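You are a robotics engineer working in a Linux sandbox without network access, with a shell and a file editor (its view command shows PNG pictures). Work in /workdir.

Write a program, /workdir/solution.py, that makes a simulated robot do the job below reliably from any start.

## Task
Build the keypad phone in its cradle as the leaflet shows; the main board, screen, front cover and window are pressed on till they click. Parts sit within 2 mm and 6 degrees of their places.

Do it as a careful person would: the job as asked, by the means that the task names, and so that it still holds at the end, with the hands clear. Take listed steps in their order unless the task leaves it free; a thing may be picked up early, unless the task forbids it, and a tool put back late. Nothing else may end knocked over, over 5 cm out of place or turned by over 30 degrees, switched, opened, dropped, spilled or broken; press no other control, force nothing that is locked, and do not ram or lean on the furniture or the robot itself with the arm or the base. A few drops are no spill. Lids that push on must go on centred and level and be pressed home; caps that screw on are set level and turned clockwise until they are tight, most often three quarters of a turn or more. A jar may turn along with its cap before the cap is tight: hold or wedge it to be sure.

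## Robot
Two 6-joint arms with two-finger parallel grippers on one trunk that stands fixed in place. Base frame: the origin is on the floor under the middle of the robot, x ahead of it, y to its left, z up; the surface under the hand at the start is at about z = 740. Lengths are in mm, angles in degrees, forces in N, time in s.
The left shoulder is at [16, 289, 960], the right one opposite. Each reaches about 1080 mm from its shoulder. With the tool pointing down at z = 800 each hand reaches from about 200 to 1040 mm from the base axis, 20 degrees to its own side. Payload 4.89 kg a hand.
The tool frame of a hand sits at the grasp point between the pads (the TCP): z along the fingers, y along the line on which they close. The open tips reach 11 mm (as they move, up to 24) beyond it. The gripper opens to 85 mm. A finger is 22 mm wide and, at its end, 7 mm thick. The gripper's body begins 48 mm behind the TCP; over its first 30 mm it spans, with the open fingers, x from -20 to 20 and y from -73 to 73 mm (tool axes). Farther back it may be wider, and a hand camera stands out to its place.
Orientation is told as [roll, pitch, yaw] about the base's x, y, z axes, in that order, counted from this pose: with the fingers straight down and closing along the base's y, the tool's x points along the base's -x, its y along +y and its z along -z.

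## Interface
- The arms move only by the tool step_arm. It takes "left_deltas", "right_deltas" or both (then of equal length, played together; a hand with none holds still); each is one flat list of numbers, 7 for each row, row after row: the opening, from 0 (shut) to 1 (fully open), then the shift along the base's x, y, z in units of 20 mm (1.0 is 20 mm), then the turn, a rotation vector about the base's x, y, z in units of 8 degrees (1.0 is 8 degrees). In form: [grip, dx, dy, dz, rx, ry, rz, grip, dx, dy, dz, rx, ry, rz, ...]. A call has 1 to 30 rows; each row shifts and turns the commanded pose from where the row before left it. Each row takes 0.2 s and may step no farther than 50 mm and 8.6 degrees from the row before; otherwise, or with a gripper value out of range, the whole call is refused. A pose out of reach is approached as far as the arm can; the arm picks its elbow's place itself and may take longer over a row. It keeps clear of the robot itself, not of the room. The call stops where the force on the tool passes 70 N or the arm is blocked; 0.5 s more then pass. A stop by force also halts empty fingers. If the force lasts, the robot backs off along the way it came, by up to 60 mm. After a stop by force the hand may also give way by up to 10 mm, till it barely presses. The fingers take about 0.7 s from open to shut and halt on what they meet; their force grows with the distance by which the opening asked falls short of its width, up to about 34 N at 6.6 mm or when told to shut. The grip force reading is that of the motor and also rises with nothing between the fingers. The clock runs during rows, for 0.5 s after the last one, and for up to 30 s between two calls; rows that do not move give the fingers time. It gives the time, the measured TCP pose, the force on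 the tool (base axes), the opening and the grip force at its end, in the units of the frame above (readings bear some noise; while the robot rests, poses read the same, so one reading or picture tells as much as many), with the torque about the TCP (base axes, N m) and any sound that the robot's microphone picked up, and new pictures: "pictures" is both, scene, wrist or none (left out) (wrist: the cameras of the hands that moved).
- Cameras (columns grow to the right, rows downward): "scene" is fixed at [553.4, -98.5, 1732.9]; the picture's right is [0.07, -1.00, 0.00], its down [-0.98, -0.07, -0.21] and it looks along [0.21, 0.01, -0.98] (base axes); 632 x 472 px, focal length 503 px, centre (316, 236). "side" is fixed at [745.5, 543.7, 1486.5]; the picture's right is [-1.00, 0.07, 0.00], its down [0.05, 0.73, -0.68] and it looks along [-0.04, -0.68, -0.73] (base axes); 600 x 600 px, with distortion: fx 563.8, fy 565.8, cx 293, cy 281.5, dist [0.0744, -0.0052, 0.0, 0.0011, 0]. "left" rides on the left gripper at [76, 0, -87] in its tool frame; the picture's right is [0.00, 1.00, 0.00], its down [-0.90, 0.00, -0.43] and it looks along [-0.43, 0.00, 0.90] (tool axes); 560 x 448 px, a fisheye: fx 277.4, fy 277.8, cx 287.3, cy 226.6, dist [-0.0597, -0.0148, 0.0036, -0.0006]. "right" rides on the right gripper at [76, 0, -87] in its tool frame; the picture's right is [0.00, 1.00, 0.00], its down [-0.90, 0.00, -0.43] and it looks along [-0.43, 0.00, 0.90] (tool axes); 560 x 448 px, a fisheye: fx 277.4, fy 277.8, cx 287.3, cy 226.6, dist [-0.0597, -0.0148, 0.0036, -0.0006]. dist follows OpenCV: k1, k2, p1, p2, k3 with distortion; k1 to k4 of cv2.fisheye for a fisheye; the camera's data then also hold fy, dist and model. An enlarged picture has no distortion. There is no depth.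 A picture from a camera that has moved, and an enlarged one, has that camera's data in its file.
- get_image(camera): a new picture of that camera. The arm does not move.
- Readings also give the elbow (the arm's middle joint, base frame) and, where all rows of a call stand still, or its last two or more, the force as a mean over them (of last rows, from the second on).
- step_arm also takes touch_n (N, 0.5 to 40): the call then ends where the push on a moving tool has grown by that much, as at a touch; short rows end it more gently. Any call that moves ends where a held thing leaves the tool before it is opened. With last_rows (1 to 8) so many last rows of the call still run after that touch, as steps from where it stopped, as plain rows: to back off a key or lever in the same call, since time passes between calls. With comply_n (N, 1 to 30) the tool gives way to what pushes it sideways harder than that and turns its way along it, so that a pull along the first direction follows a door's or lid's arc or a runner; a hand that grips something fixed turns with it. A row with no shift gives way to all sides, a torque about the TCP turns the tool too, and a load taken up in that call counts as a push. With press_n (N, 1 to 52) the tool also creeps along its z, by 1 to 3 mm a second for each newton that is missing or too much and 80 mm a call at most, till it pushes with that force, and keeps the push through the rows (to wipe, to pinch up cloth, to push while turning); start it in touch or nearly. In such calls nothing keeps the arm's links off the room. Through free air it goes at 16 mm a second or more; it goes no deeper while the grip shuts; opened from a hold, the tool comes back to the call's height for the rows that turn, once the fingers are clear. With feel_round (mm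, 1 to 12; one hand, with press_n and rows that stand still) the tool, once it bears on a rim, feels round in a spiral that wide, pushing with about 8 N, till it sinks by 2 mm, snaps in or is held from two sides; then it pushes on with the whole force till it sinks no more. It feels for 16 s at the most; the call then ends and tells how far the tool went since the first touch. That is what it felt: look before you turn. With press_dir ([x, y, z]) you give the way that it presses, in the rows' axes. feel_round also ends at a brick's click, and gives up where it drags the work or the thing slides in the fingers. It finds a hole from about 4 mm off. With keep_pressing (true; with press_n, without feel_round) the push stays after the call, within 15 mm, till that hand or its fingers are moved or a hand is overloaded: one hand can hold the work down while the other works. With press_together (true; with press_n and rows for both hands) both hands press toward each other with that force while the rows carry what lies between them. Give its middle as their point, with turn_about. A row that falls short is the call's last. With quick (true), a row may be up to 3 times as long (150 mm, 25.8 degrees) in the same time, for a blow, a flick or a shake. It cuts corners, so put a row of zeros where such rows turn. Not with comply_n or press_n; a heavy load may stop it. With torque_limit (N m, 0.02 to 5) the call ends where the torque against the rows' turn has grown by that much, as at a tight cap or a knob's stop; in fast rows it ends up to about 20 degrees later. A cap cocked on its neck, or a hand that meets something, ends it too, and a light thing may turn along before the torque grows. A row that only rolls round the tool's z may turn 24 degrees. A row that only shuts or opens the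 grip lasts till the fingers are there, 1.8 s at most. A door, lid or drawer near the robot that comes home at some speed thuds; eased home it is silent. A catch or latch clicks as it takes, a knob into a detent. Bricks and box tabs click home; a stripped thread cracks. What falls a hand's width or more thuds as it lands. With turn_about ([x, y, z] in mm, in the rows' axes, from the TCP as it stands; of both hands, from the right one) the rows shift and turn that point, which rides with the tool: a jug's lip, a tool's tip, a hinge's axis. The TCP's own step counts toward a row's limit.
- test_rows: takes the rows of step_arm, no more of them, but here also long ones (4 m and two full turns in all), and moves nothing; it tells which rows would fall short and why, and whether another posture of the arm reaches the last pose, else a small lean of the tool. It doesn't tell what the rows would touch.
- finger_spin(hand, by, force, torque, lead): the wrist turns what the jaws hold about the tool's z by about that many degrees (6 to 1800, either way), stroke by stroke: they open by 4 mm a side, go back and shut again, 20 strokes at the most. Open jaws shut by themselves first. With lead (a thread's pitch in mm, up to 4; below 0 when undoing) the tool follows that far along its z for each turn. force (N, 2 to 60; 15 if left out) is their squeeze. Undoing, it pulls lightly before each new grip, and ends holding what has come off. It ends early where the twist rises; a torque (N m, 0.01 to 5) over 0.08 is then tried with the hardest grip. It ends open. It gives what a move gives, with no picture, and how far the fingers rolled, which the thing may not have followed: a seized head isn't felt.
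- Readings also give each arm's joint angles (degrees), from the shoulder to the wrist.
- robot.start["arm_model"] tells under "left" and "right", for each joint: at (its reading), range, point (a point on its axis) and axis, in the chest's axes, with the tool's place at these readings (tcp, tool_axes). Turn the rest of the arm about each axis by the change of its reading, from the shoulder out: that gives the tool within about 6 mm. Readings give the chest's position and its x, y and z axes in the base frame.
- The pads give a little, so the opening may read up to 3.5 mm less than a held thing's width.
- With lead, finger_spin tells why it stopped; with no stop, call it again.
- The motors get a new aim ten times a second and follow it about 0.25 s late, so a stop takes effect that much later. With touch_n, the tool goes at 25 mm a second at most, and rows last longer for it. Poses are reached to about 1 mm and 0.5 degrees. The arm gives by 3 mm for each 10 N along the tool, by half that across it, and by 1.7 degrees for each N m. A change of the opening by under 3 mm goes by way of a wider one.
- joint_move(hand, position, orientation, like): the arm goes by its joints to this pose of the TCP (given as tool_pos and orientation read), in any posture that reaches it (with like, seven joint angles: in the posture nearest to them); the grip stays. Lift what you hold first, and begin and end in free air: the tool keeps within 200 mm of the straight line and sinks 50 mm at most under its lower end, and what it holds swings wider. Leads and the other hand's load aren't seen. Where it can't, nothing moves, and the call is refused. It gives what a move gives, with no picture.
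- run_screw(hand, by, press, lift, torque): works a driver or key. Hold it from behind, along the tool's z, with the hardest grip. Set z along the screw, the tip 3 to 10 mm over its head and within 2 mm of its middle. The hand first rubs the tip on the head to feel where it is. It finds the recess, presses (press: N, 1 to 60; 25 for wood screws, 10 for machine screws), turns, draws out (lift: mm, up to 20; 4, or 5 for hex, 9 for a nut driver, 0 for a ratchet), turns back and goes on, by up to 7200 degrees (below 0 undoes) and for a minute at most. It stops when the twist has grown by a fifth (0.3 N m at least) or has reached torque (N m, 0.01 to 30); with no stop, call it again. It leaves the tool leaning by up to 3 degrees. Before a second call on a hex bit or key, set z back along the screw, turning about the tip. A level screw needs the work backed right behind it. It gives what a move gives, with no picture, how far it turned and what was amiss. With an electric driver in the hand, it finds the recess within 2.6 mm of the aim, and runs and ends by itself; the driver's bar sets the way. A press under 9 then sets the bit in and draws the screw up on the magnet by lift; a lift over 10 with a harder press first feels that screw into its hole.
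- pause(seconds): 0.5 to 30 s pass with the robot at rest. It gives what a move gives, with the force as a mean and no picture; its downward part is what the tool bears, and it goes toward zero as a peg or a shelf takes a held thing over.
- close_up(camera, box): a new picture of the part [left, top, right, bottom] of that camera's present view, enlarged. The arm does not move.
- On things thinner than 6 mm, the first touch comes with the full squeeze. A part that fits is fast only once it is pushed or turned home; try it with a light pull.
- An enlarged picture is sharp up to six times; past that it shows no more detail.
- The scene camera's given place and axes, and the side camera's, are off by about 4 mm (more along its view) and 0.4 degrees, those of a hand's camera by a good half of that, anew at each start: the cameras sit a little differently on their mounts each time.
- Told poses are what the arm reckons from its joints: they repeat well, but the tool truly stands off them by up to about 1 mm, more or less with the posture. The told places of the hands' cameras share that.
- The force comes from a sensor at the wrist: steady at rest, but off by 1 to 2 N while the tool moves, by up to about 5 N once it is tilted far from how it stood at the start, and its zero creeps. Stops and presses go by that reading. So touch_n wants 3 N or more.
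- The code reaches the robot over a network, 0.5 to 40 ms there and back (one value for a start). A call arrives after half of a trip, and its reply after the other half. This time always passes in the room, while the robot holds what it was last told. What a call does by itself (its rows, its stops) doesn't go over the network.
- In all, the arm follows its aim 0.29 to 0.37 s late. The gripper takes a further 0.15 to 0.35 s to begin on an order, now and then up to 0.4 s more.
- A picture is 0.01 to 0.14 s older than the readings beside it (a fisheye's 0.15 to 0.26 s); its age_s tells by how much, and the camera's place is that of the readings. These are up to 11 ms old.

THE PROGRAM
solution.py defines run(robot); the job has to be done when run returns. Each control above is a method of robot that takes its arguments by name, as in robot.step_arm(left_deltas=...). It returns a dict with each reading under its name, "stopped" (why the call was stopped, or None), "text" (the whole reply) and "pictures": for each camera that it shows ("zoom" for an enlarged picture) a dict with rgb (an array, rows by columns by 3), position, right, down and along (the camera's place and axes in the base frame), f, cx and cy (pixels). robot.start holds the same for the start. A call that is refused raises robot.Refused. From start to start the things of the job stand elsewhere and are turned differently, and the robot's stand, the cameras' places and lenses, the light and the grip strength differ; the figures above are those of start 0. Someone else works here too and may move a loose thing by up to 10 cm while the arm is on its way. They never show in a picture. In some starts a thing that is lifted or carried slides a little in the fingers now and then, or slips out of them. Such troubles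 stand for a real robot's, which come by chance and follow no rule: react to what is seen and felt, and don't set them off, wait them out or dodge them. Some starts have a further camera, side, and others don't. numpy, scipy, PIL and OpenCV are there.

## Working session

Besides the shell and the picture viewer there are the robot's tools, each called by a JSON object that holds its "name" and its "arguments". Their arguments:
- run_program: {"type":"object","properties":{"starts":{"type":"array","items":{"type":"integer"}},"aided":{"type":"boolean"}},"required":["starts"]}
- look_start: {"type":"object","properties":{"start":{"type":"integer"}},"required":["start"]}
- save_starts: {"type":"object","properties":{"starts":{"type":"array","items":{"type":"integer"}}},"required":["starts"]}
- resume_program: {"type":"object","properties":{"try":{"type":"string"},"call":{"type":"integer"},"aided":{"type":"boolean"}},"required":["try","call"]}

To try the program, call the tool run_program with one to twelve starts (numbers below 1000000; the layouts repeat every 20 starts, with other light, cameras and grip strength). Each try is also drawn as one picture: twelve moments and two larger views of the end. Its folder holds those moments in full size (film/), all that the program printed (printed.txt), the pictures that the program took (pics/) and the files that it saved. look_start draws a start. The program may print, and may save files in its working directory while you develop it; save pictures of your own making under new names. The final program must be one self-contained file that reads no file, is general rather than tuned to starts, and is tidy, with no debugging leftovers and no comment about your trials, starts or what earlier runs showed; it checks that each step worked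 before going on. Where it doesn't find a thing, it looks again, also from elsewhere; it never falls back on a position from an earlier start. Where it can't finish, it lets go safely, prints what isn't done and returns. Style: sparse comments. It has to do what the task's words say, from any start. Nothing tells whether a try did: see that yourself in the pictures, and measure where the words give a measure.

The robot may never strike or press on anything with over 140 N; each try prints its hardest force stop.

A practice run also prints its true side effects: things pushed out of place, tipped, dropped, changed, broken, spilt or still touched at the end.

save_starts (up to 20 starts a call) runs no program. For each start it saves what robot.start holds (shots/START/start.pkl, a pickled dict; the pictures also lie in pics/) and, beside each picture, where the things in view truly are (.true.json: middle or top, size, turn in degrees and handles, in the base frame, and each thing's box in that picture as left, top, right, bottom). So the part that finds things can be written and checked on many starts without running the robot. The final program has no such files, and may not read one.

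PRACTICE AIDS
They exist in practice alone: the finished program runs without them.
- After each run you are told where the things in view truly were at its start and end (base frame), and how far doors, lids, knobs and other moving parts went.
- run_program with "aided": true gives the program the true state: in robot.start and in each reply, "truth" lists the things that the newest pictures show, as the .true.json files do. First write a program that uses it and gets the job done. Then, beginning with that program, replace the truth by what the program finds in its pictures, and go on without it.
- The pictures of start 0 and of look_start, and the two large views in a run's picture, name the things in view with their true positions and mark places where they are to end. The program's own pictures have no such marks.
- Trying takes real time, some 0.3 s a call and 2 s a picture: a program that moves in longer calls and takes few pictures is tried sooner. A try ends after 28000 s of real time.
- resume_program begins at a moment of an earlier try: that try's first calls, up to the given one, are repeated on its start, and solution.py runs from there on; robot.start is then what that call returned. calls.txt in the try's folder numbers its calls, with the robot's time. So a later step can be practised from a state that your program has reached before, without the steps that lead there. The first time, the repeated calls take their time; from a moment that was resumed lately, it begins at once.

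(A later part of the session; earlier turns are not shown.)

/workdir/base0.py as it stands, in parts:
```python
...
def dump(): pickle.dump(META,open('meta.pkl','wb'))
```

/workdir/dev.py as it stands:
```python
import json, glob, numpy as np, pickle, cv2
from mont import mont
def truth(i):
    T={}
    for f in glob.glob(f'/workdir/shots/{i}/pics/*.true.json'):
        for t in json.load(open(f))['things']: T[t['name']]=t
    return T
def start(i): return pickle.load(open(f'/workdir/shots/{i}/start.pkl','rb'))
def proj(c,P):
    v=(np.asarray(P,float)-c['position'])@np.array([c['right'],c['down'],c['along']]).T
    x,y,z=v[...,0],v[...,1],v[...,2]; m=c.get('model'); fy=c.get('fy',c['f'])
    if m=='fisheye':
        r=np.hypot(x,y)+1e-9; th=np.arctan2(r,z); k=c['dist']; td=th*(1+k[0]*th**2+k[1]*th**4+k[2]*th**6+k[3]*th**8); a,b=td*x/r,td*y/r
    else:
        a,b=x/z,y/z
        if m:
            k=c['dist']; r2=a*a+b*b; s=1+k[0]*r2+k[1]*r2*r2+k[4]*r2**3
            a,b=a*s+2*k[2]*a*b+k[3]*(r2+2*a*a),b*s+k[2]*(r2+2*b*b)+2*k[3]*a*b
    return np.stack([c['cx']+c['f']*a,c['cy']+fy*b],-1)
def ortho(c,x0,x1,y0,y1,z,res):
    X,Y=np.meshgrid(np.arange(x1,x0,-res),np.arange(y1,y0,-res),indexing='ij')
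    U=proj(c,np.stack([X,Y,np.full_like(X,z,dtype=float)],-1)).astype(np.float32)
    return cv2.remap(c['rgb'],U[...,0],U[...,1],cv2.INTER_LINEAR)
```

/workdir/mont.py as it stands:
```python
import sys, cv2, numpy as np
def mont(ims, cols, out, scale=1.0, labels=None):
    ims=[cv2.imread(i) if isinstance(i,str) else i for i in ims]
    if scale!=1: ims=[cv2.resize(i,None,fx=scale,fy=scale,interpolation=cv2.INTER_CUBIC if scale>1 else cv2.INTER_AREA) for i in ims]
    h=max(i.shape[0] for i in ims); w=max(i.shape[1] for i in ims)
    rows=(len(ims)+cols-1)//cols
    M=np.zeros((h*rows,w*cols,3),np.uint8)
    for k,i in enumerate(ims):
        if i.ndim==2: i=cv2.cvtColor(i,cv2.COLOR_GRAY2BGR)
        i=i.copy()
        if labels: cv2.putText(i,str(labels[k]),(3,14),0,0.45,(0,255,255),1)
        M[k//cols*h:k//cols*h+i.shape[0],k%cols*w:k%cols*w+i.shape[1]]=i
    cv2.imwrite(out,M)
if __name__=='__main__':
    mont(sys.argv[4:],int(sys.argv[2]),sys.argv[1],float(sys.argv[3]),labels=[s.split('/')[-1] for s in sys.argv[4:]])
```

View /workdir/v/a.png

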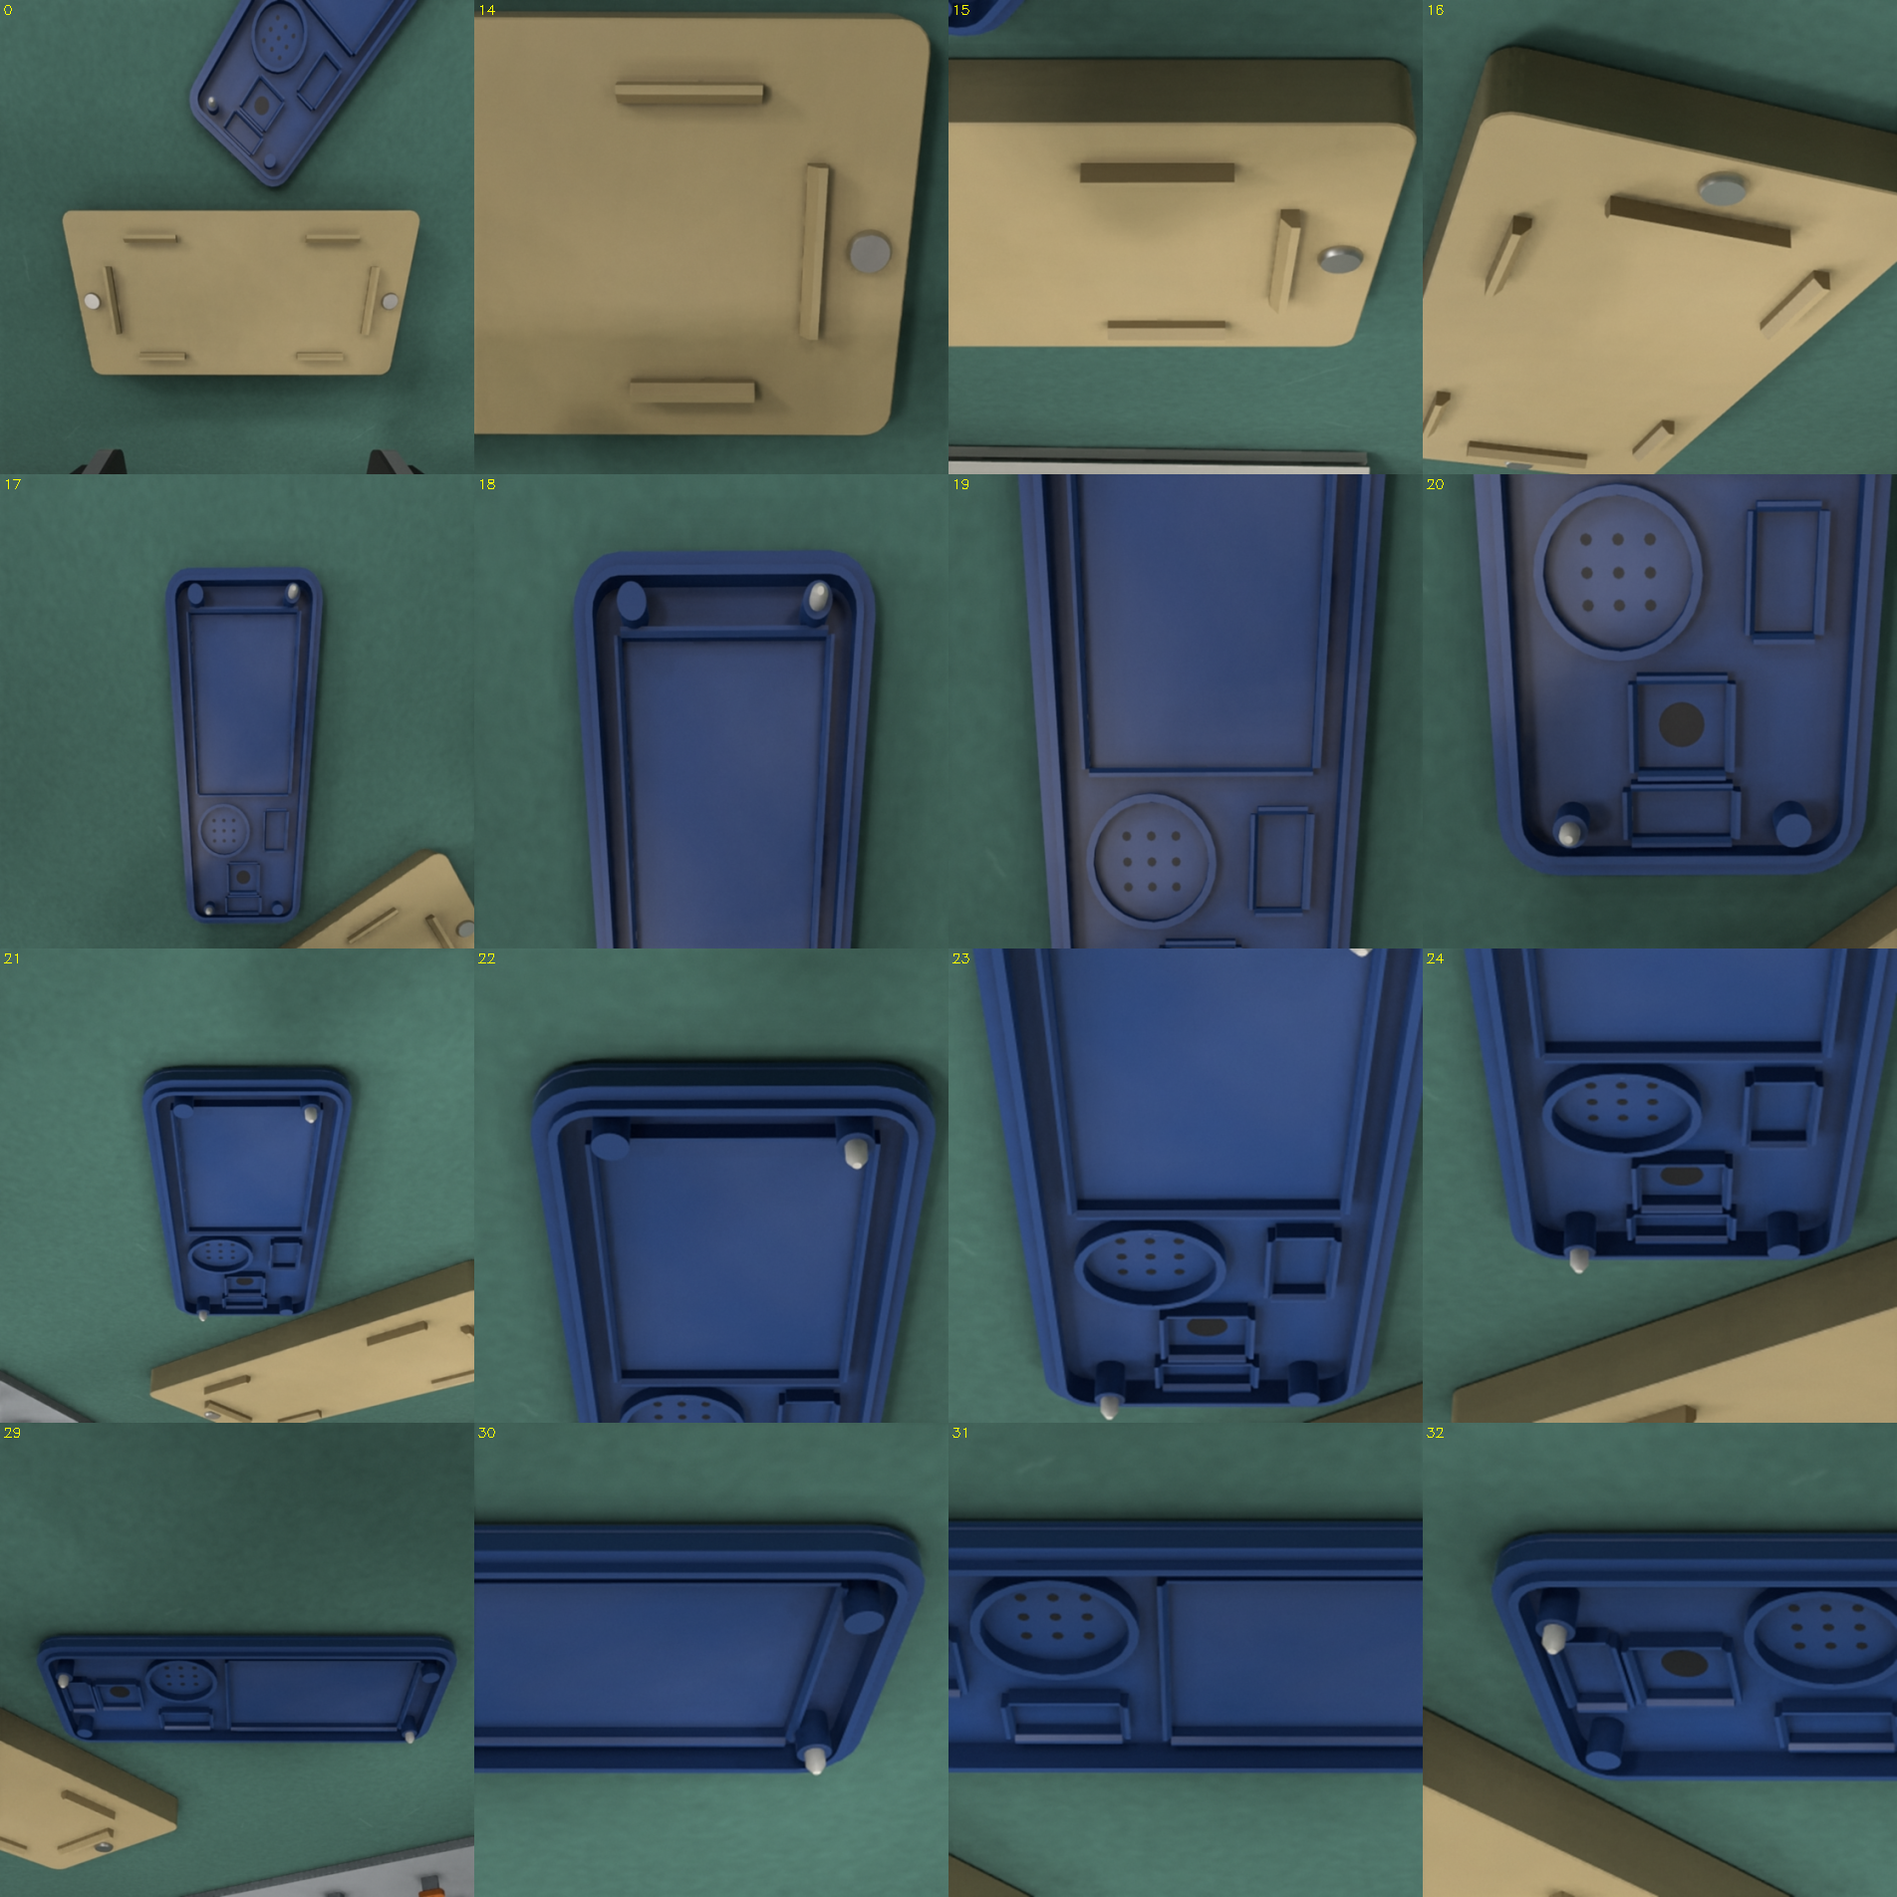

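```bash
cd /workdir; python3 - <<'EOF'
from dev import *
M=pickle.load(open('runs/006_start3/meta.pkl','rb'))
sel=[41,42,44,46,48,54,56,96,99,100,101,103]
mont([M[i]['rgb'][:,:,::-1] for i in sel],4,'v/a.png',0.85,labels=sel)
sel=list(range(57,85))
mont([M[i]['rgb'][80:480,80:480,::-1] for i in sel],7,'v/b.png',0.68,labels=sel)
EOF
```

```text
(no output)
```

View /workdir/v/a.png

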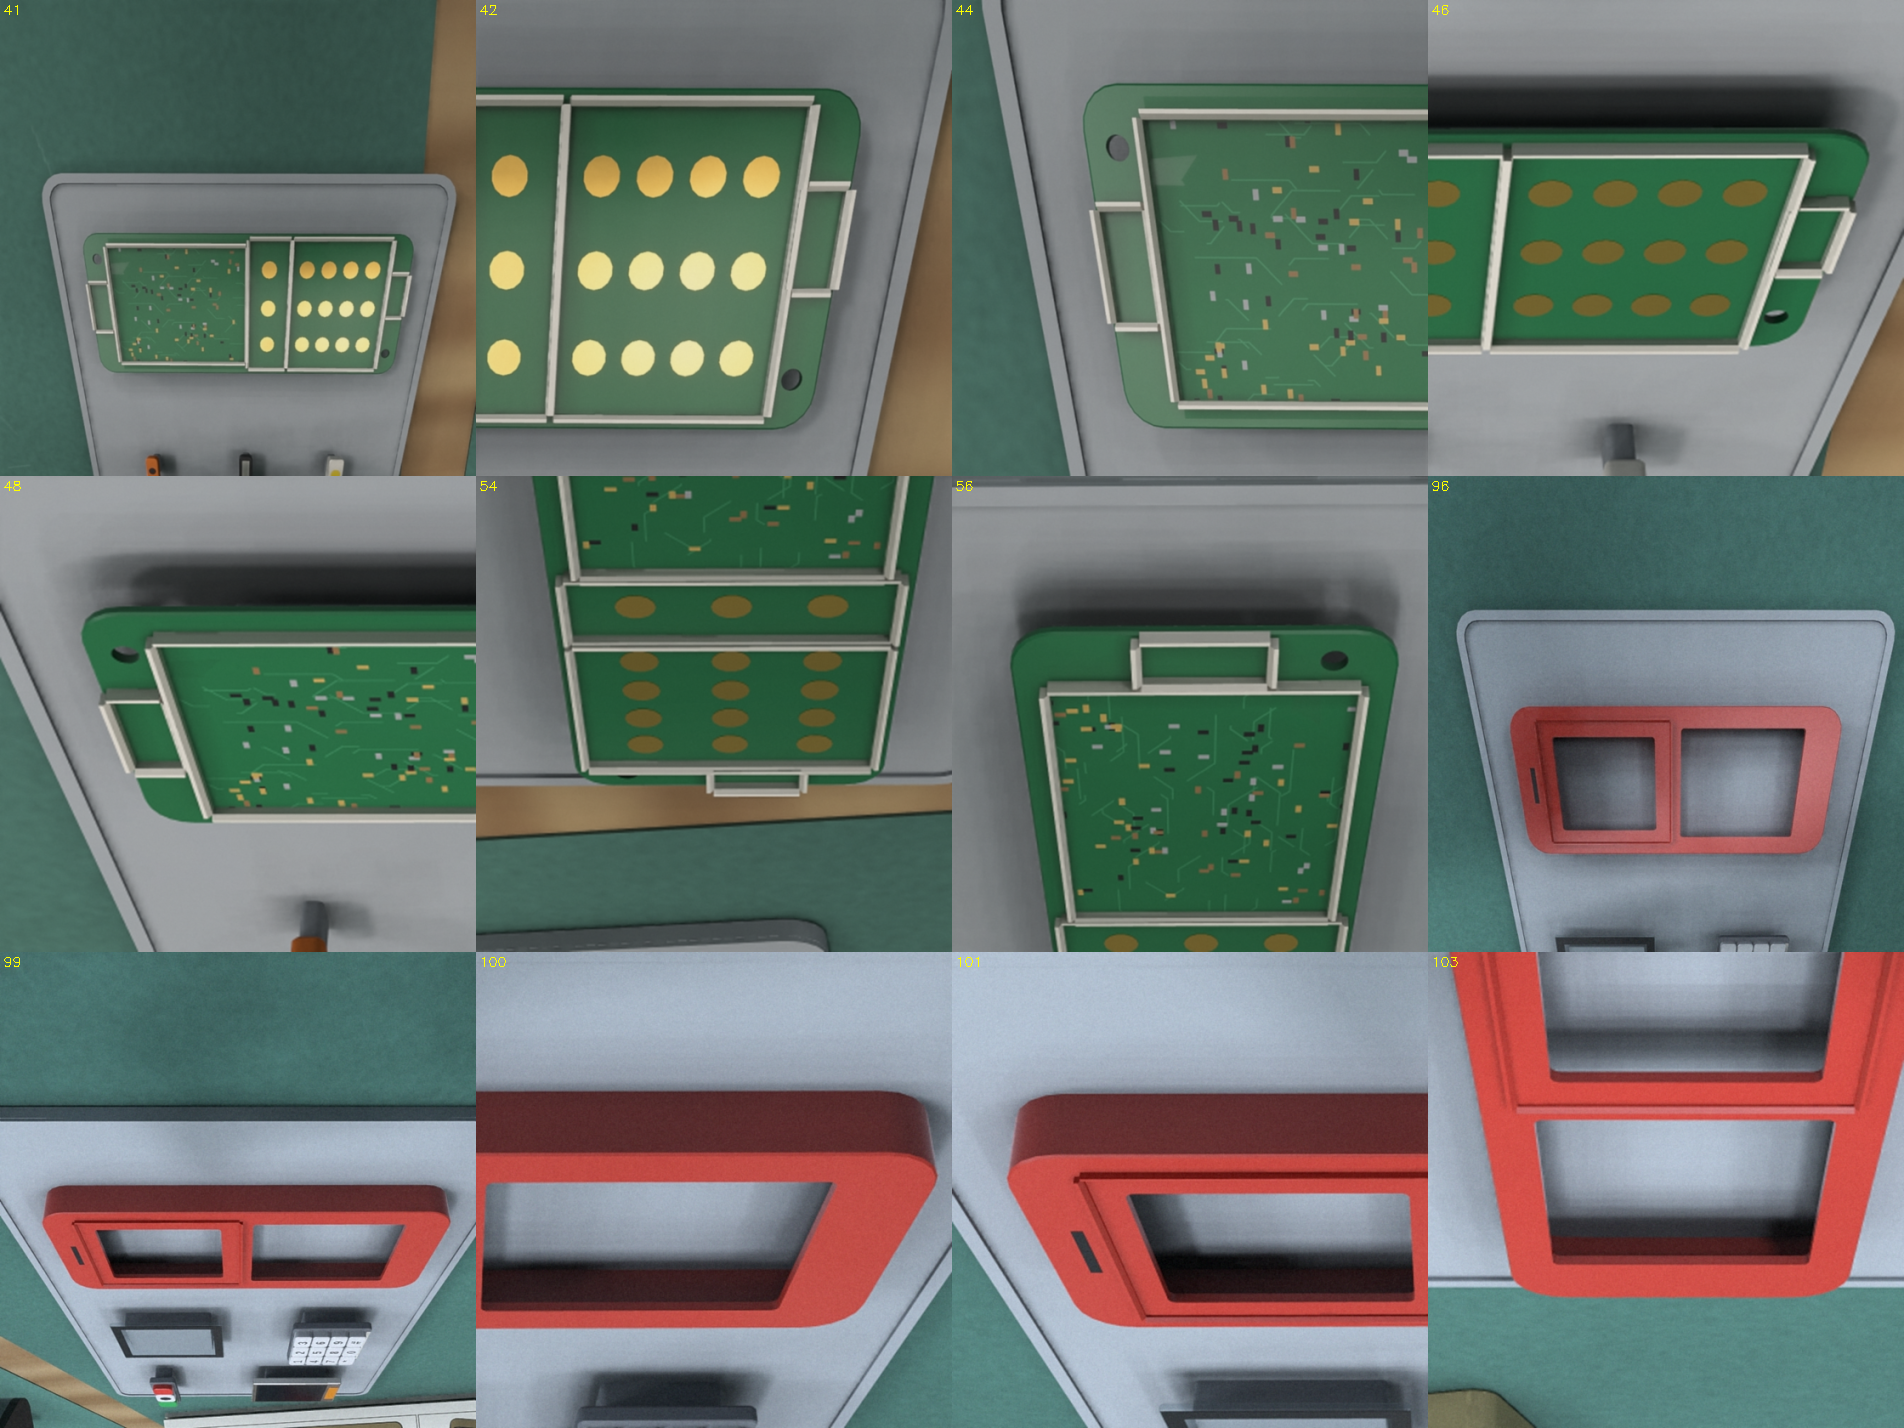

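View /workdir/v/b.png

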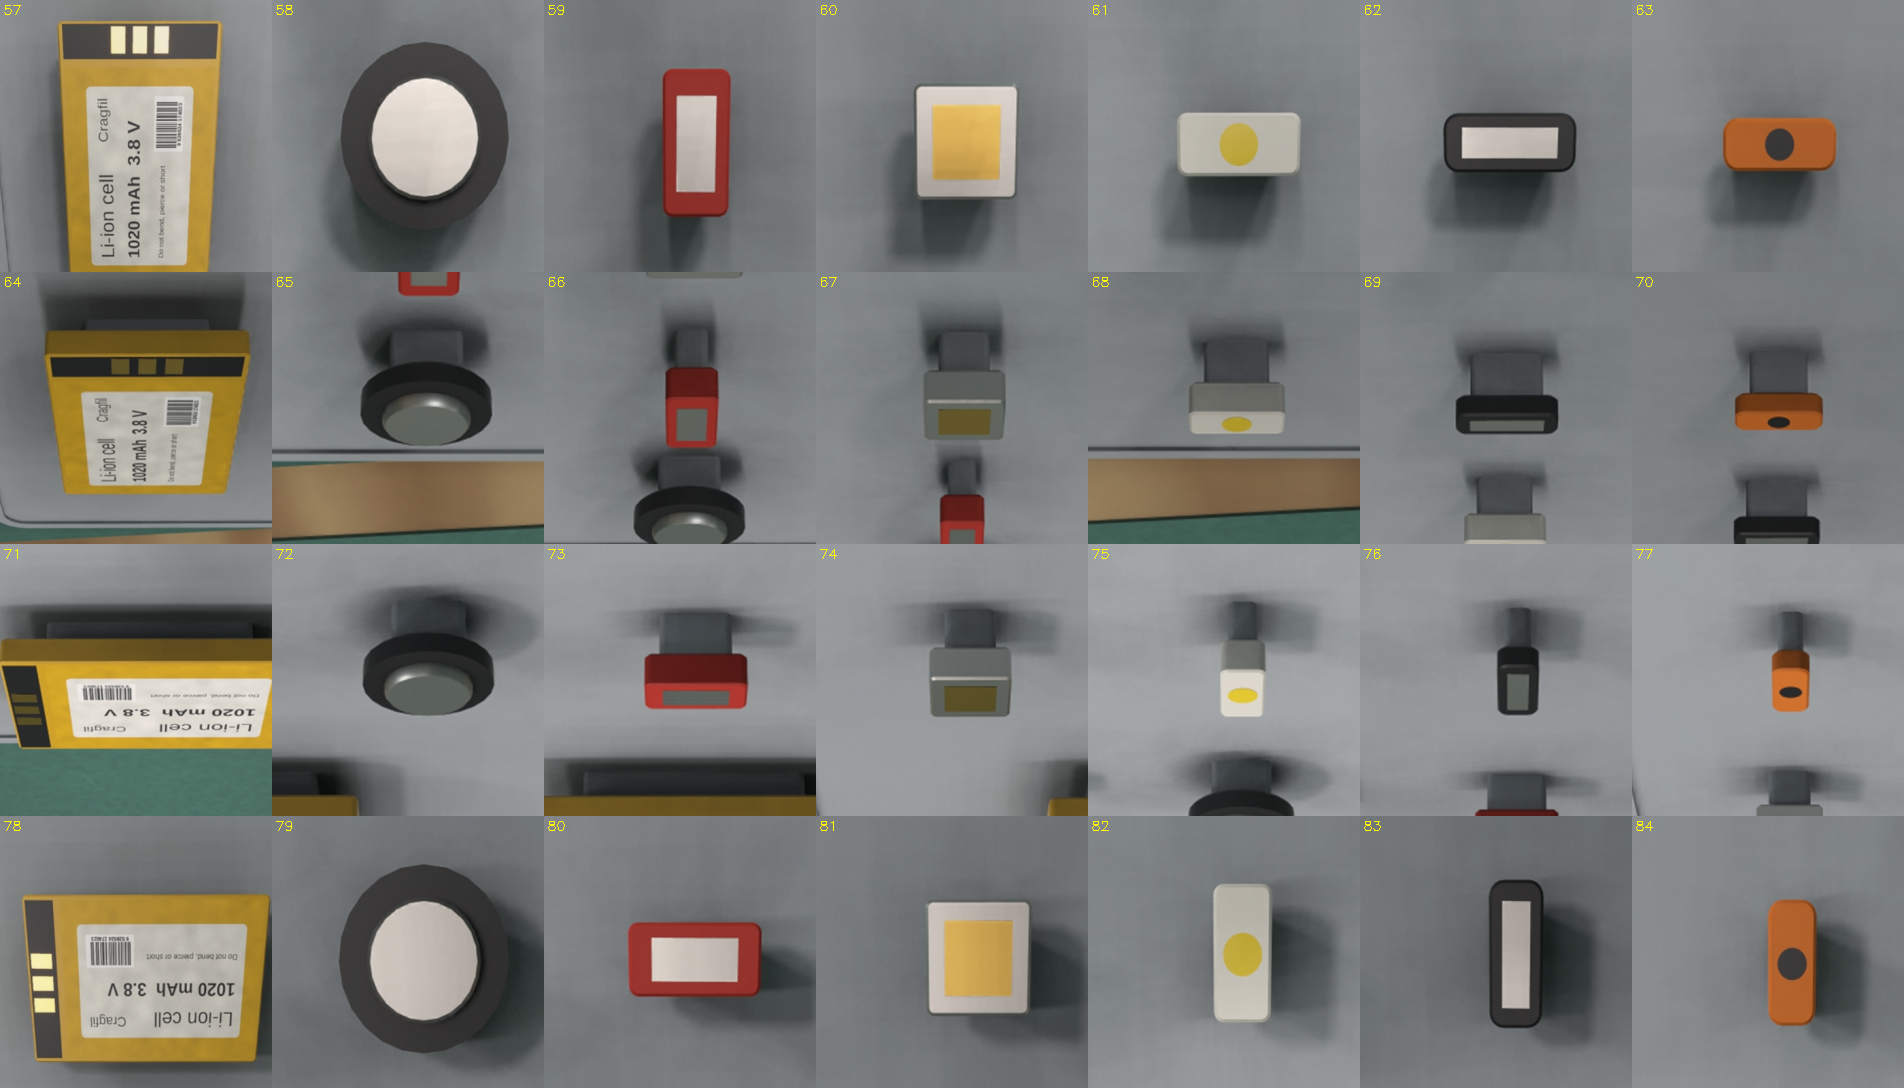

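```bash
cd /workdir; cat > fitdev.py <<'EOF'
import numpy as np, cv2, pickle
from scipy.spatial.transform import Rotation as Rot
from scipy.optimize import least_squares
from scipy.ndimage import map_coordinates
from mont import mont
def rrect(cx,cy,lx,ly,r,z,n=(20,10,4),vis=0,sides='xXyY'):
    P=[];N=[]
    for s,(nx,ny) in zip('XxYy',[(1,0),(-1,0),(0,1),(0,-1)]):
        if s not in sides: continue
        k=n[1] if nx else n[0]; L=(ly if nx else lx)/2-r
        for t in (np.arange(k)+.7)/(k+.4)*2-1:
            P.append([cx+nx*lx/2+abs(ny)*t*L,cy+ny*ly/2+abs(nx)*t*L,z]);N.append([nx,ny,0])
    for q in range(4):
        for a in (np.arange(n[2])+.5)/max(1,n[2])*np.pi/2+q*np.pi/2:
            c,s=np.cos(a),np.sin(a); P.append([cx+np.sign(c)*(lx/2-r)+r*c,cy+np.sign(s)*(ly/2-r)+r*s,z]);N.append([c,s,0])
    return np.c_[P,N,np.full(len(P),vis)]
def circ(cx,cy,r,z,n=16,vis=0):
    a=np.arange(n)/n*2*np.pi
    return np.c_[cx+r*np.cos(a),cy+r*np.sin(a),np.full(n,z),np.cos(a),np.sin(a),np.zeros(n),np.full(n,vis)]
class Cam:
    def __init__(s,m,d=np.zeros(6)):
        R=np.array([m['right'],m['down'],m['along']]); u,_,v=np.linalg.svd(R); R=u@v
        s.p=np.array(m['position'])+R.T@d[:3]; s.R=Rot.from_rotvec(d[3:],degrees=True).as_matrix()@R; s.m=m
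    def proj(s,P):
        v=(P-s.p)@s.R.T; m=s.m
        return np.stack([m['cx']+m['f']*v[...,0]/v[...,2],m['cy']+m.get('fy',m['f'])*v[...,1]/v[...,2]],-1)
def place(Ed,pose):
    R=Rot.from_euler('xyz',[pose[4],pose[5],pose[3]] if len(pose)>4 else [0,0,pose[3]],degrees=True).as_matrix()
    T=np.c_[-Ed[:,4],Ed[:,3],Ed[:,5]]
    return Ed[:,:3]@R.T+pose[:3],Ed[:,3:6]@R.T,T@R.T
def measure(cam,Ed,pose,rad_mm,thr=3):
    m=cam.m
    if 'img' not in m: m['img']=cv2.GaussianBlur(m['rgb'].astype(np.float32),(0,0),0.8)
    P,N,T=place(Ed,pose); U=cam.proj(P); t=cam.proj(P+T*.1)-U; t/=np.linalg.norm(t,axis=1)[:,None]; n=np.c_[t[:,1],-t[:,0]]
    w=cam.p-P; dist=np.linalg.norm(w,axis=1); face=(N*w).sum(1)/dist
    ok=(Ed[:,6]==0)|(Ed[:,6]*face>0.08)
    R=max(2.,rad_mm*m['f']/np.median(dist)); off=np.arange(-np.ceil(R)-2,np.ceil(R)+2.01,.5)
    H,W=m['img'].shape[:2]; ok&=(U[:,0]>R+4)&(U[:,0]<W-R-4)&(U[:,1]>R+4)&(U[:,1]<H-R-4)
    prof=0
    for k in (-2,0,2):
        Q=(U[:,None]+off[None,:,None]*n[:,None]+k*t[:,None]).astype(np.float32)
        prof=prof+cv2.remap(m['img'],Q[...,0],Q[...,1],cv2.INTER_CUBIC)/3
    g=np.linalg.norm(prof[:,2:]-prof[:,:-2],axis=2); off=off[1:-1]
    pk=(g[:,1:-1]>g[:,:-2])&(g[:,1:-1]>=g[:,2:]); sc=np.sqrt(g[:,1:-1])*pk*np.exp(-.5*(off[1:-1]/(R*.6))**2)*(g[:,1:-1]>thr)
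    j=sc.argmax(1)+1; i=np.arange(len(U)); ok&=sc.max(1)>0
    a,b,c=g[i,j-1],g[i,j],g[i,j+1]; d=off[j]+.25*(a-c)/np.minimum(a-2*b+c,-1e-6)
    ok&=abs(d)<R
    return ok,U+d[:,None]*n,n,np.median(dist)/m['f']
def draw(cam,Ed,pose,scale=2):
    im=cv2.resize(cam.m['rgb'][:,:,::-1],None,fx=scale,fy=scale,interpolation=cv2.INTER_CUBIC)
    P,N,T=place(Ed,pose); w=cam.p-P; ok=(Ed[:,6]==0)|(Ed[:,6]*(N*w).sum(1)>0)
    for u in cam.proj(P[ok]): cv2.circle(im,tuple(int(v) for v in np.round(((u+.5)*scale-.5)*16)),16,(255,0,255),-1,cv2.LINE_AA,4)
    return im
def bundle(views,build,x0,free,rads=(3,2,1,.6,.4,.3),prior=None,loss=.06):
    """build(x,k)->(cam,Ed,pose); x is a dict"""
    x=dict(x0)
    for rad in rads:
        obs=[measure(*build(x,k),rad) for k in views]
        def res(v):
            y=dict(x); y.update(zip(free,v)); out=[]
            for k,(ok,Q,n,s) in zip(views,obs):
                cam,Ed,pose=build(y,k); out.append(((cam.proj(place(Ed,pose)[0])-Q)*n).sum(1)[ok]*s)
            out.append(np.array([(y[f]-x0[f])*(prior or {}).get(f,.003) for f in free]))
            return np.concatenate(out)
        r=least_squares(res,[x[f] for f in free],loss='cauchy',f_scale=max(loss,rad/5),diff_step=None,max_nfev=8,x_scale='jac')
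        x.update(zip(free,r.x))
    print('n',len(r.fun),'mad',np.median(abs(r.fun)).round(3),{f:round(float(x[f]),2) for f in free})
    return x
EOF
cat > m1.py <<'EOF'
from fitdev import *
M=pickle.load(open('runs/006_start3/meta.pkl','rb'))
def model(x): return np.r_[rrect(0,0,x['lx'],x['ly'],x['r'],0,(30,16,3))]
def screws(x): return np.r_[circ(x['sx'],0,x['sr'],x['sz']),circ(-x['sx'],0,x['sr'],x['sz'])]
out={}
for hand,views in (('left',range(14)),('right',range(85,96))):
    x=dict(x=692,y=11,z=752,yaw=-90,lx=158,ly=78,r=5,sx=72,sr=3.5,sz=1,**{f'c{i}':0 for i in range(6)})
    cd=lambda x:np.array([x[f'c{i}'] for i in range(6)])
    b=lambda x,k:(Cam(M[k],cd(x)),model(x),np.array([x['x'],x['y'],x['z'],x['yaw']]))
    x=bundle(views,b,x,['x','y','z','yaw','lx','ly','r']+[f'c{i}' for i in range(6)],rads=(6,5,4,3,2,1,.6,.4))
    b2=lambda x,k:(Cam(M[k],cd(x)),screws(x),np.array([x['x'],x['y'],x['z'],x['yaw']]))
    x=bundle(views,b2,x,['sx','sr','sz'],rads=(2,1,.6))
    for k in views:
        y=dict(x,rx=0,ry=0)
        b3=lambda x,k:(Cam(M[k],cd(x)),model(x),np.array([x['x'],x['y'],x['z'],x['yaw'],x['rx'],x['ry']]))
        print(k,M[k]['to'],end=' '); bundle([k],b3,y,['x','y','z','yaw','rx','ry'],rads=(1,.6))
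    out[hand]=x
pickle.dump(out,open('cal6.pkl','wb'))
EOF
python3 m1.py
```

```text
n 1446 mad 0.099 {'x': 691.57, 'y': 9.77, 'z': 752.56, 'yaw': -89.89, 'lx': 156.43, 'ly': 76.17, 'r': 5.4, 'c0': -1.21, 'c1': 0.3, 'c2': 1.27, 'c3': 0.24, 'c4': 0.1, 'c5': 0.1}
n 443 mad 0.152 {'sx': 71.27, 'sr': 3.37, 'sz': 1.41}
0 [0.  0.  0.1] n 110 mad 0.017 {'x': 691.53, 'y': 9.53, 'z': 752.75, 'yaw': -89.81, 'rx': 0.23, 'ry': -0.04}
1 [0.  0.  0.1] n 110 mad 0.023 {'x': 691.77, 'y': 9.73, 'z': 752.45, 'yaw': -89.85, 'rx': 0.24, 'ry': -0.15}
2 [  0.    0.2 -60.1] n 110 mad 0.017 {'x': 691.56, 'y': 9.81, 'z': 752.52, 'yaw': -89.95, 'rx': 0.02, 'ry': 0.2}
3 [  0.    0.2 -89.8] n 110 mad 0.038 {'x': 691.41, 'y': 9.82, 'z': 752.52, 'yaw': -89.76, 'rx': 0.18, 'ry': 0.04}
4 [  0.    0.1 -89.7] n 110 mad 0.019 {'x': 691.57, 'y': 9.72, 'z': 752.55, 'yaw': -89.84, 'rx': -0.03, 'ry': 0.09}
5 [0.  0.3 0.1] n 110 mad 0.024 {'x': 691.64, 'y': 10.06, 'z': 752.15, 'yaw': -89.92, 'rx': 0.11, 'ry': -0.09}
6 [-0.2  0.  60. ] n 110 mad 0.023 {'x': 691.54, 'y': 9.79, 'z': 752.64, 'yaw': -89.92, 'rx': 0.13, 'ry': -0.06}
7 [-0.2  0.2 89.8] n 110 mad 0.029 {'x': 691.51, 'y': 9.6, 'z': 752.19, 'yaw': -89.94, 'rx': 0.09, 'ry': 0.01}
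8 [-0.1  0.1 89.8] n 110 mad 0.021 {'x': 691.5, 'y': 9.53, 'z': 752.26, 'yaw': -89.87, 'rx': 0.03, 'ry': -0.03}
9 [ 0.1 -0.1  0. ] n 110 mad 0.021 {'x': 691.64, 'y': 9.8, 'z': 752.36, 'yaw': -89.89, 'rx': 0.16, 'ry': 0.01}
10 [  0.  -20.1  -0.1] n 110 mad 0.014 {'x': 691.66, 'y': 9.84, 'z': 752.68, 'yaw': -89.84, 'rx': 0.27, 'ry': -0.03}
11 [ 0.2 14.8  0. ] n 110 mad 0.02 {'x': 691.78, 'y': 10.39, 'z': 751.31, 'yaw': -89.86, 'rx': 0.05, 'ry': -0.01}
12 [ -0.2 -20.   45. ] n 110 mad 0.014 {'x': 691.52, 'y': 9.35, 'z': 752.85, 'yaw': -89.83, 'rx': 0.26, 'ry': -0.11}
13 [  0. -20. -45.] n 110 mad 0.022 {'x': 691.25, 'y': 9.97, 'z': 752.56, 'yaw': -89.77, 'rx': 0.07, 'ry': -0.07}
n 1088 mad 0.073 {'x': 689.78, 'y': 8.75, 'z': 752.21, 'yaw': -90.29, 'lx': 156.69, 'ly': 76.26, 'r': 5.25, 'c0': -2.54, 'c1': 0.96, 'c2': -0.93, 'c3': -0.18, 'c4': -0.02, 'c5': -0.39}
n 342 mad 0.123 {'sx': 71.33, 'sr': 3.39, 'sz': 1.65}
85 [-0.2  0.   0.1] n 110 mad 0.186 {'x': 689.78, 'y': 8.75, 'z': 752.21, 'yaw': -90.29, 'rx': 0.0, 'ry': 0.0}
86 [-0.1  0.   0.1] n 110 mad 0.017 {'x': 689.78, 'y': 8.81, 'z': 752.19, 'yaw': -90.31, 'rx': 0.04, 'ry': -0.17}
87 [ -0.1   0.2 -90. ] n 110 mad 0.023 {'x': 689.77, 'y': 8.67, 'z': 752.37, 'yaw': -90.24, 'rx': 0.19, 'ry': -0.04}
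88 [ -0.1   0.1 -89.9] n 110 mad 0.021 {'x': 689.74, 'y': 8.8, 'z': 751.97, 'yaw': -90.29, 'rx': 0.11, 'ry': -0.01}
89 [-0.1  0.2  0.1] n 110 mad 0.037 {'x': 689.75, 'y': 9.13, 'z': 752.2, 'yaw': -90.36, 'rx': -0.09, 'ry': -0.05}
90 [-0.1  0.2 90. ] n 110 mad 0.027 {'x': 689.85, 'y': 8.84, 'z': 752.46, 'yaw': -90.42, 'rx': -0.08, 'ry': -0.3}
91 [-0.2  0.2 90. ] n 110 mad 0.021 {'x': 689.74, 'y': 8.89, 'z': 752.47, 'yaw': -90.31, 'rx': -0.08, 'ry': -0.32}
92 [  0.1 -20.    0.2] n 110 mad 0.019 {'x': 689.54, 'y': 8.58, 'z': 752.66, 'yaw': -90.26, 'rx': -0.03, 'ry': -0.03}
93 [ 0.1 15.1 -0.1] n 110 mad 0.025 {'x': 689.98, 'y': 8.28, 'z': 750.93, 'yaw': -90.28, 'rx': -0.14, 'ry': -0.13}
94 [ -0.3 -20.   44.9] n 110 mad 0.015 {'x': 688.77, 'y': 8.69, 'z': 752.26, 'yaw': -90.36, 'rx': -0.15, 'ry': -0.18}
95 [  0. -20. -45.] n 110 mad 0.016 {'x': 689.75, 'y': 8.96, 'z': 752.56, 'yaw': -90.18, 'rx': 0.19, 'ry': 0.17}
```

```bash
cd /workdir; cat > m2.py <<'EOF'
from fitdev import *
M=pickle.load(open('runs/006_start3/meta.pkl','rb')); C=pickle.load(open('cal6.pkl','rb'))
cd=lambda h:np.array([C[h][f'c{i}'] for i in range(6)])
def orth(k,pose,lx,ly,z,res=.075):
    cam=Cam(M[k],cd(M[k]['hand'])); X,Y=np.meshgrid(np.arange(-lx/2,lx/2,res),np.arange(ly/2,-ly/2,-res))
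    R=Rot.from_euler('z',pose[3],degrees=True).as_matrix()
    U=cam.proj(np.stack([X,Y,X*0+z],-1)@R.T+pose[:3]).astype(np.float32)
    im=cv2.remap(M[k]['rgb'][:,:,::-1],U[...,0],U[...,1],cv2.INTER_CUBIC); return im
def grid(im,lx,ly,res=.075):
    im=im.copy()
    for x in range(-60,61,10):
        u=int((x+lx/2)/res); cv2.line(im,(u,0),(u,2000),(0,255,255),1); cv2.putText(im,str(x),(u+2,12),0,.45,(0,255,255))
    for y in range(-20,21,10):
        v=int((ly/2-y)/res); cv2.line(im,(0,v),(3000,v),(0,255,255),1); cv2.putText(im,str(y),(2,v-2),0,.45,(0,255,255))
    return im
if __name__=='__main__':
    out=[]
    for name,views,g,lx,ly,r,z,zs in (('shell',[17,25,33],[584,42,740,-39],118,50,8,4,3.6),('board',[41,49],[552,266,751,-97],112,45,6,1.2,2.5),('cover',[96,105],[579,-189,744,-106],118,50,8,9,9)):
        x=dict(zip(['x','y','z','yaw'],g),lx=lx,ly=ly,r=r)
        b=lambda x,k:(Cam(M[k],cd(M[k]['hand'])),rrect(0,0,x['lx'],x['ly'],x['r'],z),np.array([x['x'],x['y'],x['z'],x['yaw']]))
        x=bundle(views,b,x,['x','y','yaw'],rads=(4,3,2,1))
        x=bundle(views,b,x,['x','y','yaw','lx','ly','r'],rads=(1,.6))
        pose=np.array([x['x'],x['y'],x['z'],x['yaw']]); print(name,pose)
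        im=orth(views[0],pose,124,54,zs)
        out.append(grid(np.clip(im*(1.6 if name=='shell' else 1.),0,255).astype(np.uint8),124,54))
    mont(out,1,'v/a.png',.85)
EOF
python3 m2.py
```

```text
n 215 mad 0.289 {'x': 585.03, 'y': 42.64, 'yaw': -38.32}
n 219 mad 0.092 {'x': 584.79, 'y': 42.62, 'yaw': -38.51, 'lx': 117.49, 'ly': 50.59, 'r': 8.32}
shell [584.7926582   42.61982336 740.         -38.50825963]
n 150 mad 0.169 {'x': 553.17, 'y': 266.42, 'yaw': -97.24}
n 152 mad 0.161 {'x': 553.15, 'y': 266.51, 'yaw': -97.23, 'lx': 112.62, 'ly': 44.88, 'r': 5.81}
board [553.1501472  266.51445111 751.         -97.22533022]
n 128 mad 0.2 {'x': 578.83, 'y': -189.9, 'yaw': -106.26}
n 132 mad 0.096 {'x': 579.08, 'y': -189.95, 'yaw': -106.22, 'lx': 118.28, 'ly': 50.51, 'r': 8.14}
cover [ 579.07849816 -189.94595346  744.         -106.22367792]
```

View /workdir/v/a.png

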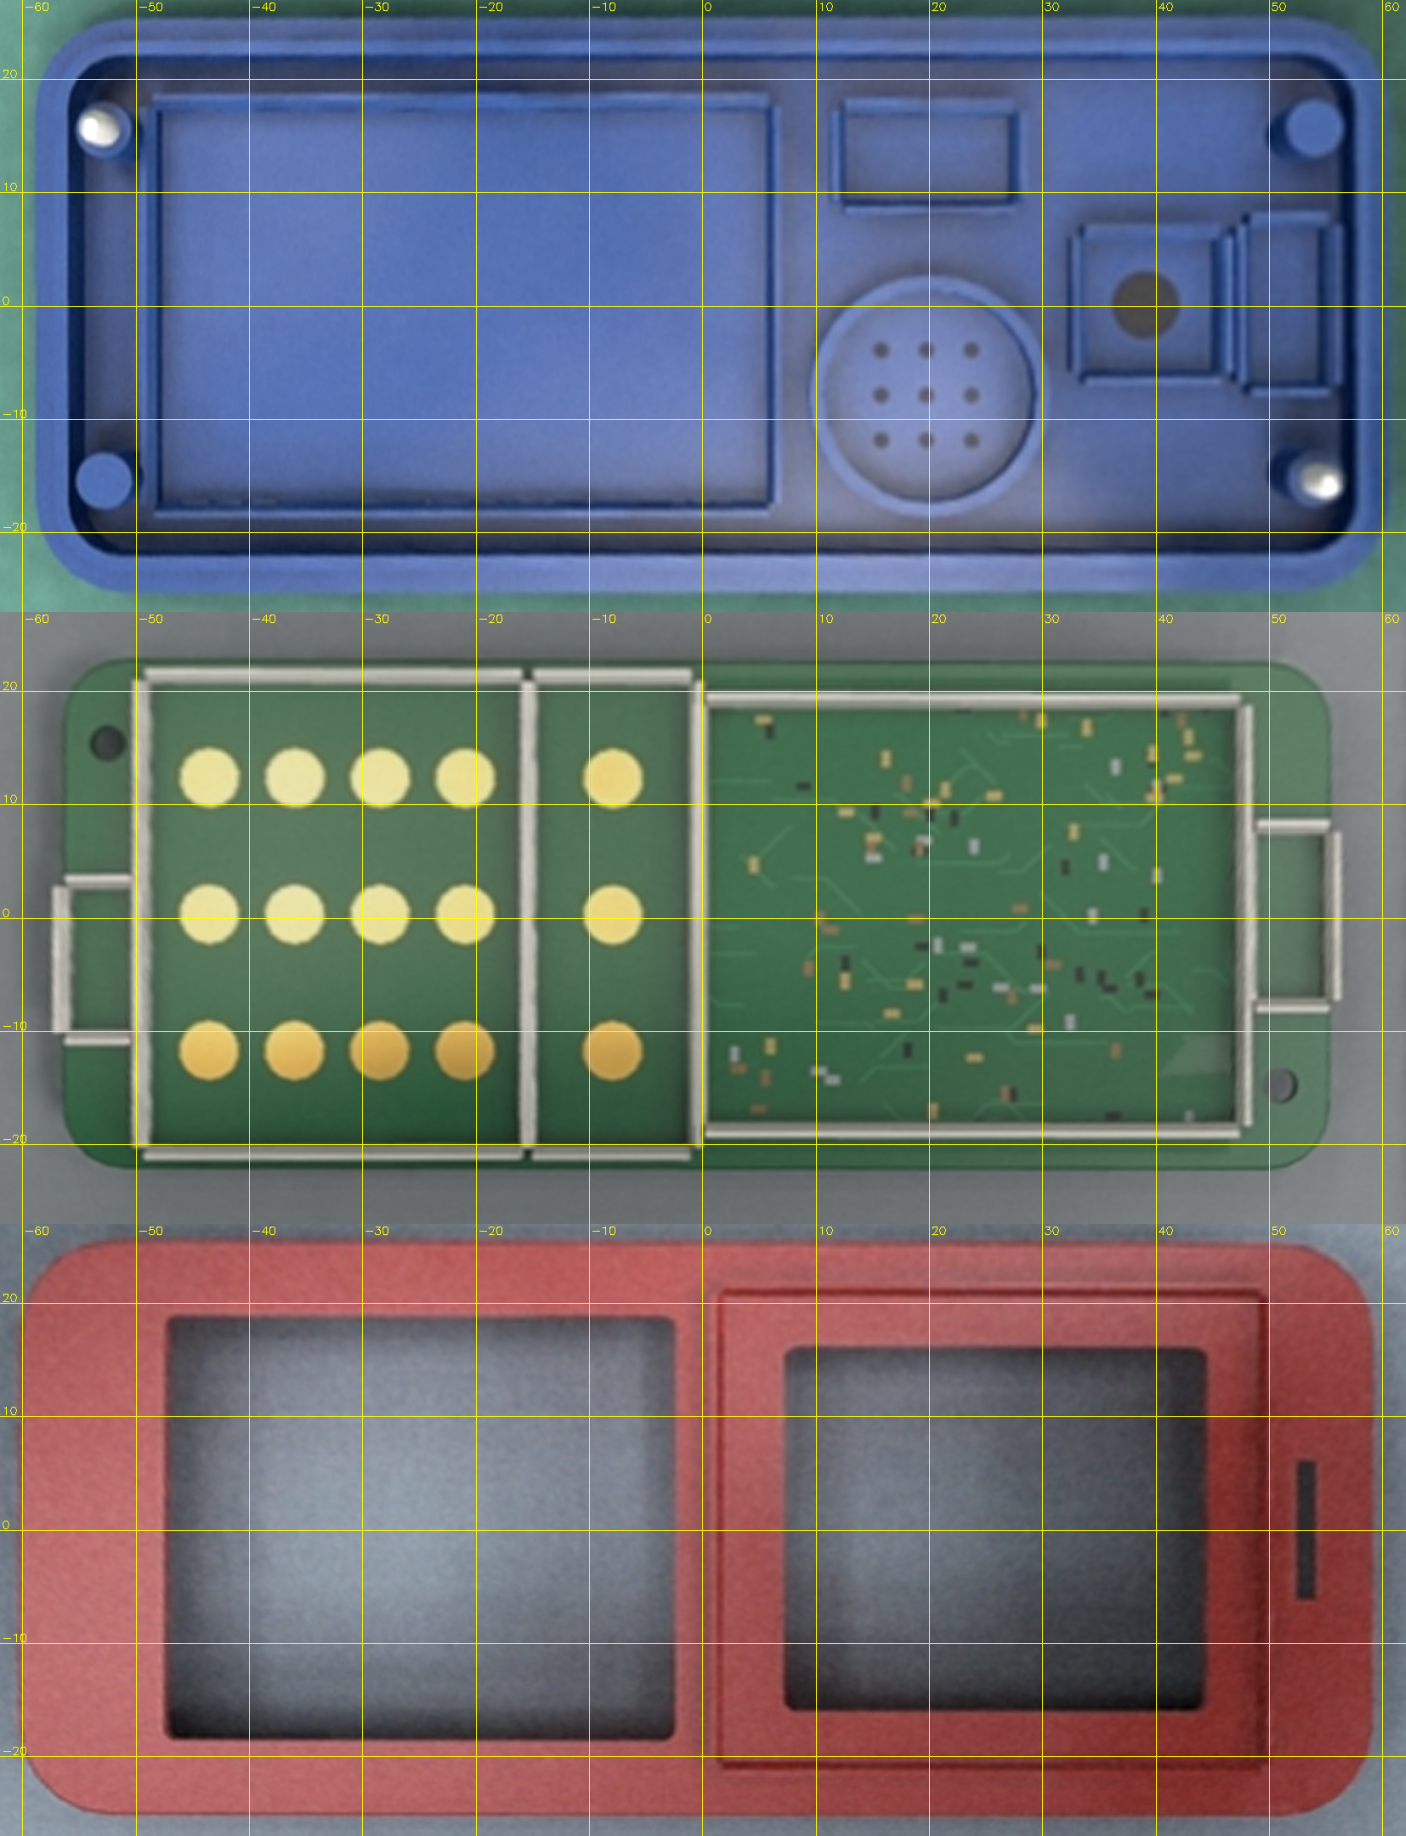

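```bash
cd /workdir; cat > m3.py <<'EOF'
from m2 import *
import sys
def gfit(M,views,groups,pose,model,par,stages,cdf,show=None,fixed_first=None):
    x=dict(par); G=sorted(set(groups)); pri={}
    for g in G:
        for j,n in enumerate('xyzabc'): x[f'{n}{g}_']=0.; pri[f'{n}{g}_']=(.3,.3,.3,.3,1,1)[j]
    x.update(zip(['X','Y','Z','A'],pose)); gp=list(pri)
    def b(x,k):
        g=groups[views.index(k)]
        return Cam(M[k],cdf(M[k]['hand'])),model(x),np.array([x['X'],x['Y'],x['Z'],x['A'],0,0])+[x[f'{n}{g}_'] for n in 'xyzabc']
    import io,contextlib
    for free,rads in stages:
        fr=[f for f in free if f!='G']+(gp if 'G' in free else [])
        with contextlib.redirect_stdout(io.StringIO()) as o: x=bundle(views,b,x,fr,rads=rads,prior=pri)
    print(o.getvalue()[:20],{k:round(float(v),2) for k,v in x.items() if not k.endswith('_')})
    return x,b
if __name__=='__main__':
    def shell(x):
        L=[rrect(0,0,118,50,x['r'],x['h1']),rrect(0,0,118,50,x['r'],0,vis=1),rrect(0,0,118-2*x['i1'],50-2*x['i1'],x['r']-x['i1'],x['h2']),rrect(0,0,118-2*x['i2'],50-2*x['i2'],x['r']-x['i2'],x['h2']),circ(x['cx'],0,3,x['f'])]
        L+=[circ(x['sx']+i*4,x['sy']+j*4,.75,x['f'],6) for i in(-1,0,1) for j in(-1,0,1)]
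        L+=[circ(i*x['px'],j*x['py'],x['pr'],x['pz']) for i in(-1,1) for j in(-1,1)]
        return np.concatenate(L)
    views=list(range(17,41)); groups=[(k-17)//4 for k in views]
    par=dict(r=8,h1=3.5,h2=5,i1=1.5,i2=3,cx=39,f=1.5,sx=19.5,sy=-8,px=52,py=15,pr=2.5,pz=7)
    x,b=gfit(M,views,groups,[585,42.7,740,-38.5],shell,par,[(['X','Y','Z','A'],(1.5,1)),(['X','Y','Z','A','G'],(1,.6)),(['X','Y','Z','A','G']+list(par),(1,.6,.4,.3))],cd)
    pickle.dump(x,open('shellfit.pkl','wb'))
    mont([draw(*b(x,k),scale=1.5) for k in (22,24,30,32)],2,'v/a.png')
EOF
python3 m3.py
```

```text
n 4975 mad 0.078 {'X {'r': 8.21, 'h1': 3.77, 'h2': 5.08, 'i1': 2.18, 'i2': 3.35, 'cx': 38.45, 'f': 1.53, 'sx': 19.06, 'sy': -7.95, 'px': 51.49, 'py': 14.94, 'pr': 2.32, 'pz': 7.18, 'X': 585.5, 'Y': 42.31, 'Z': 741.77, 'A': -38.45}
```

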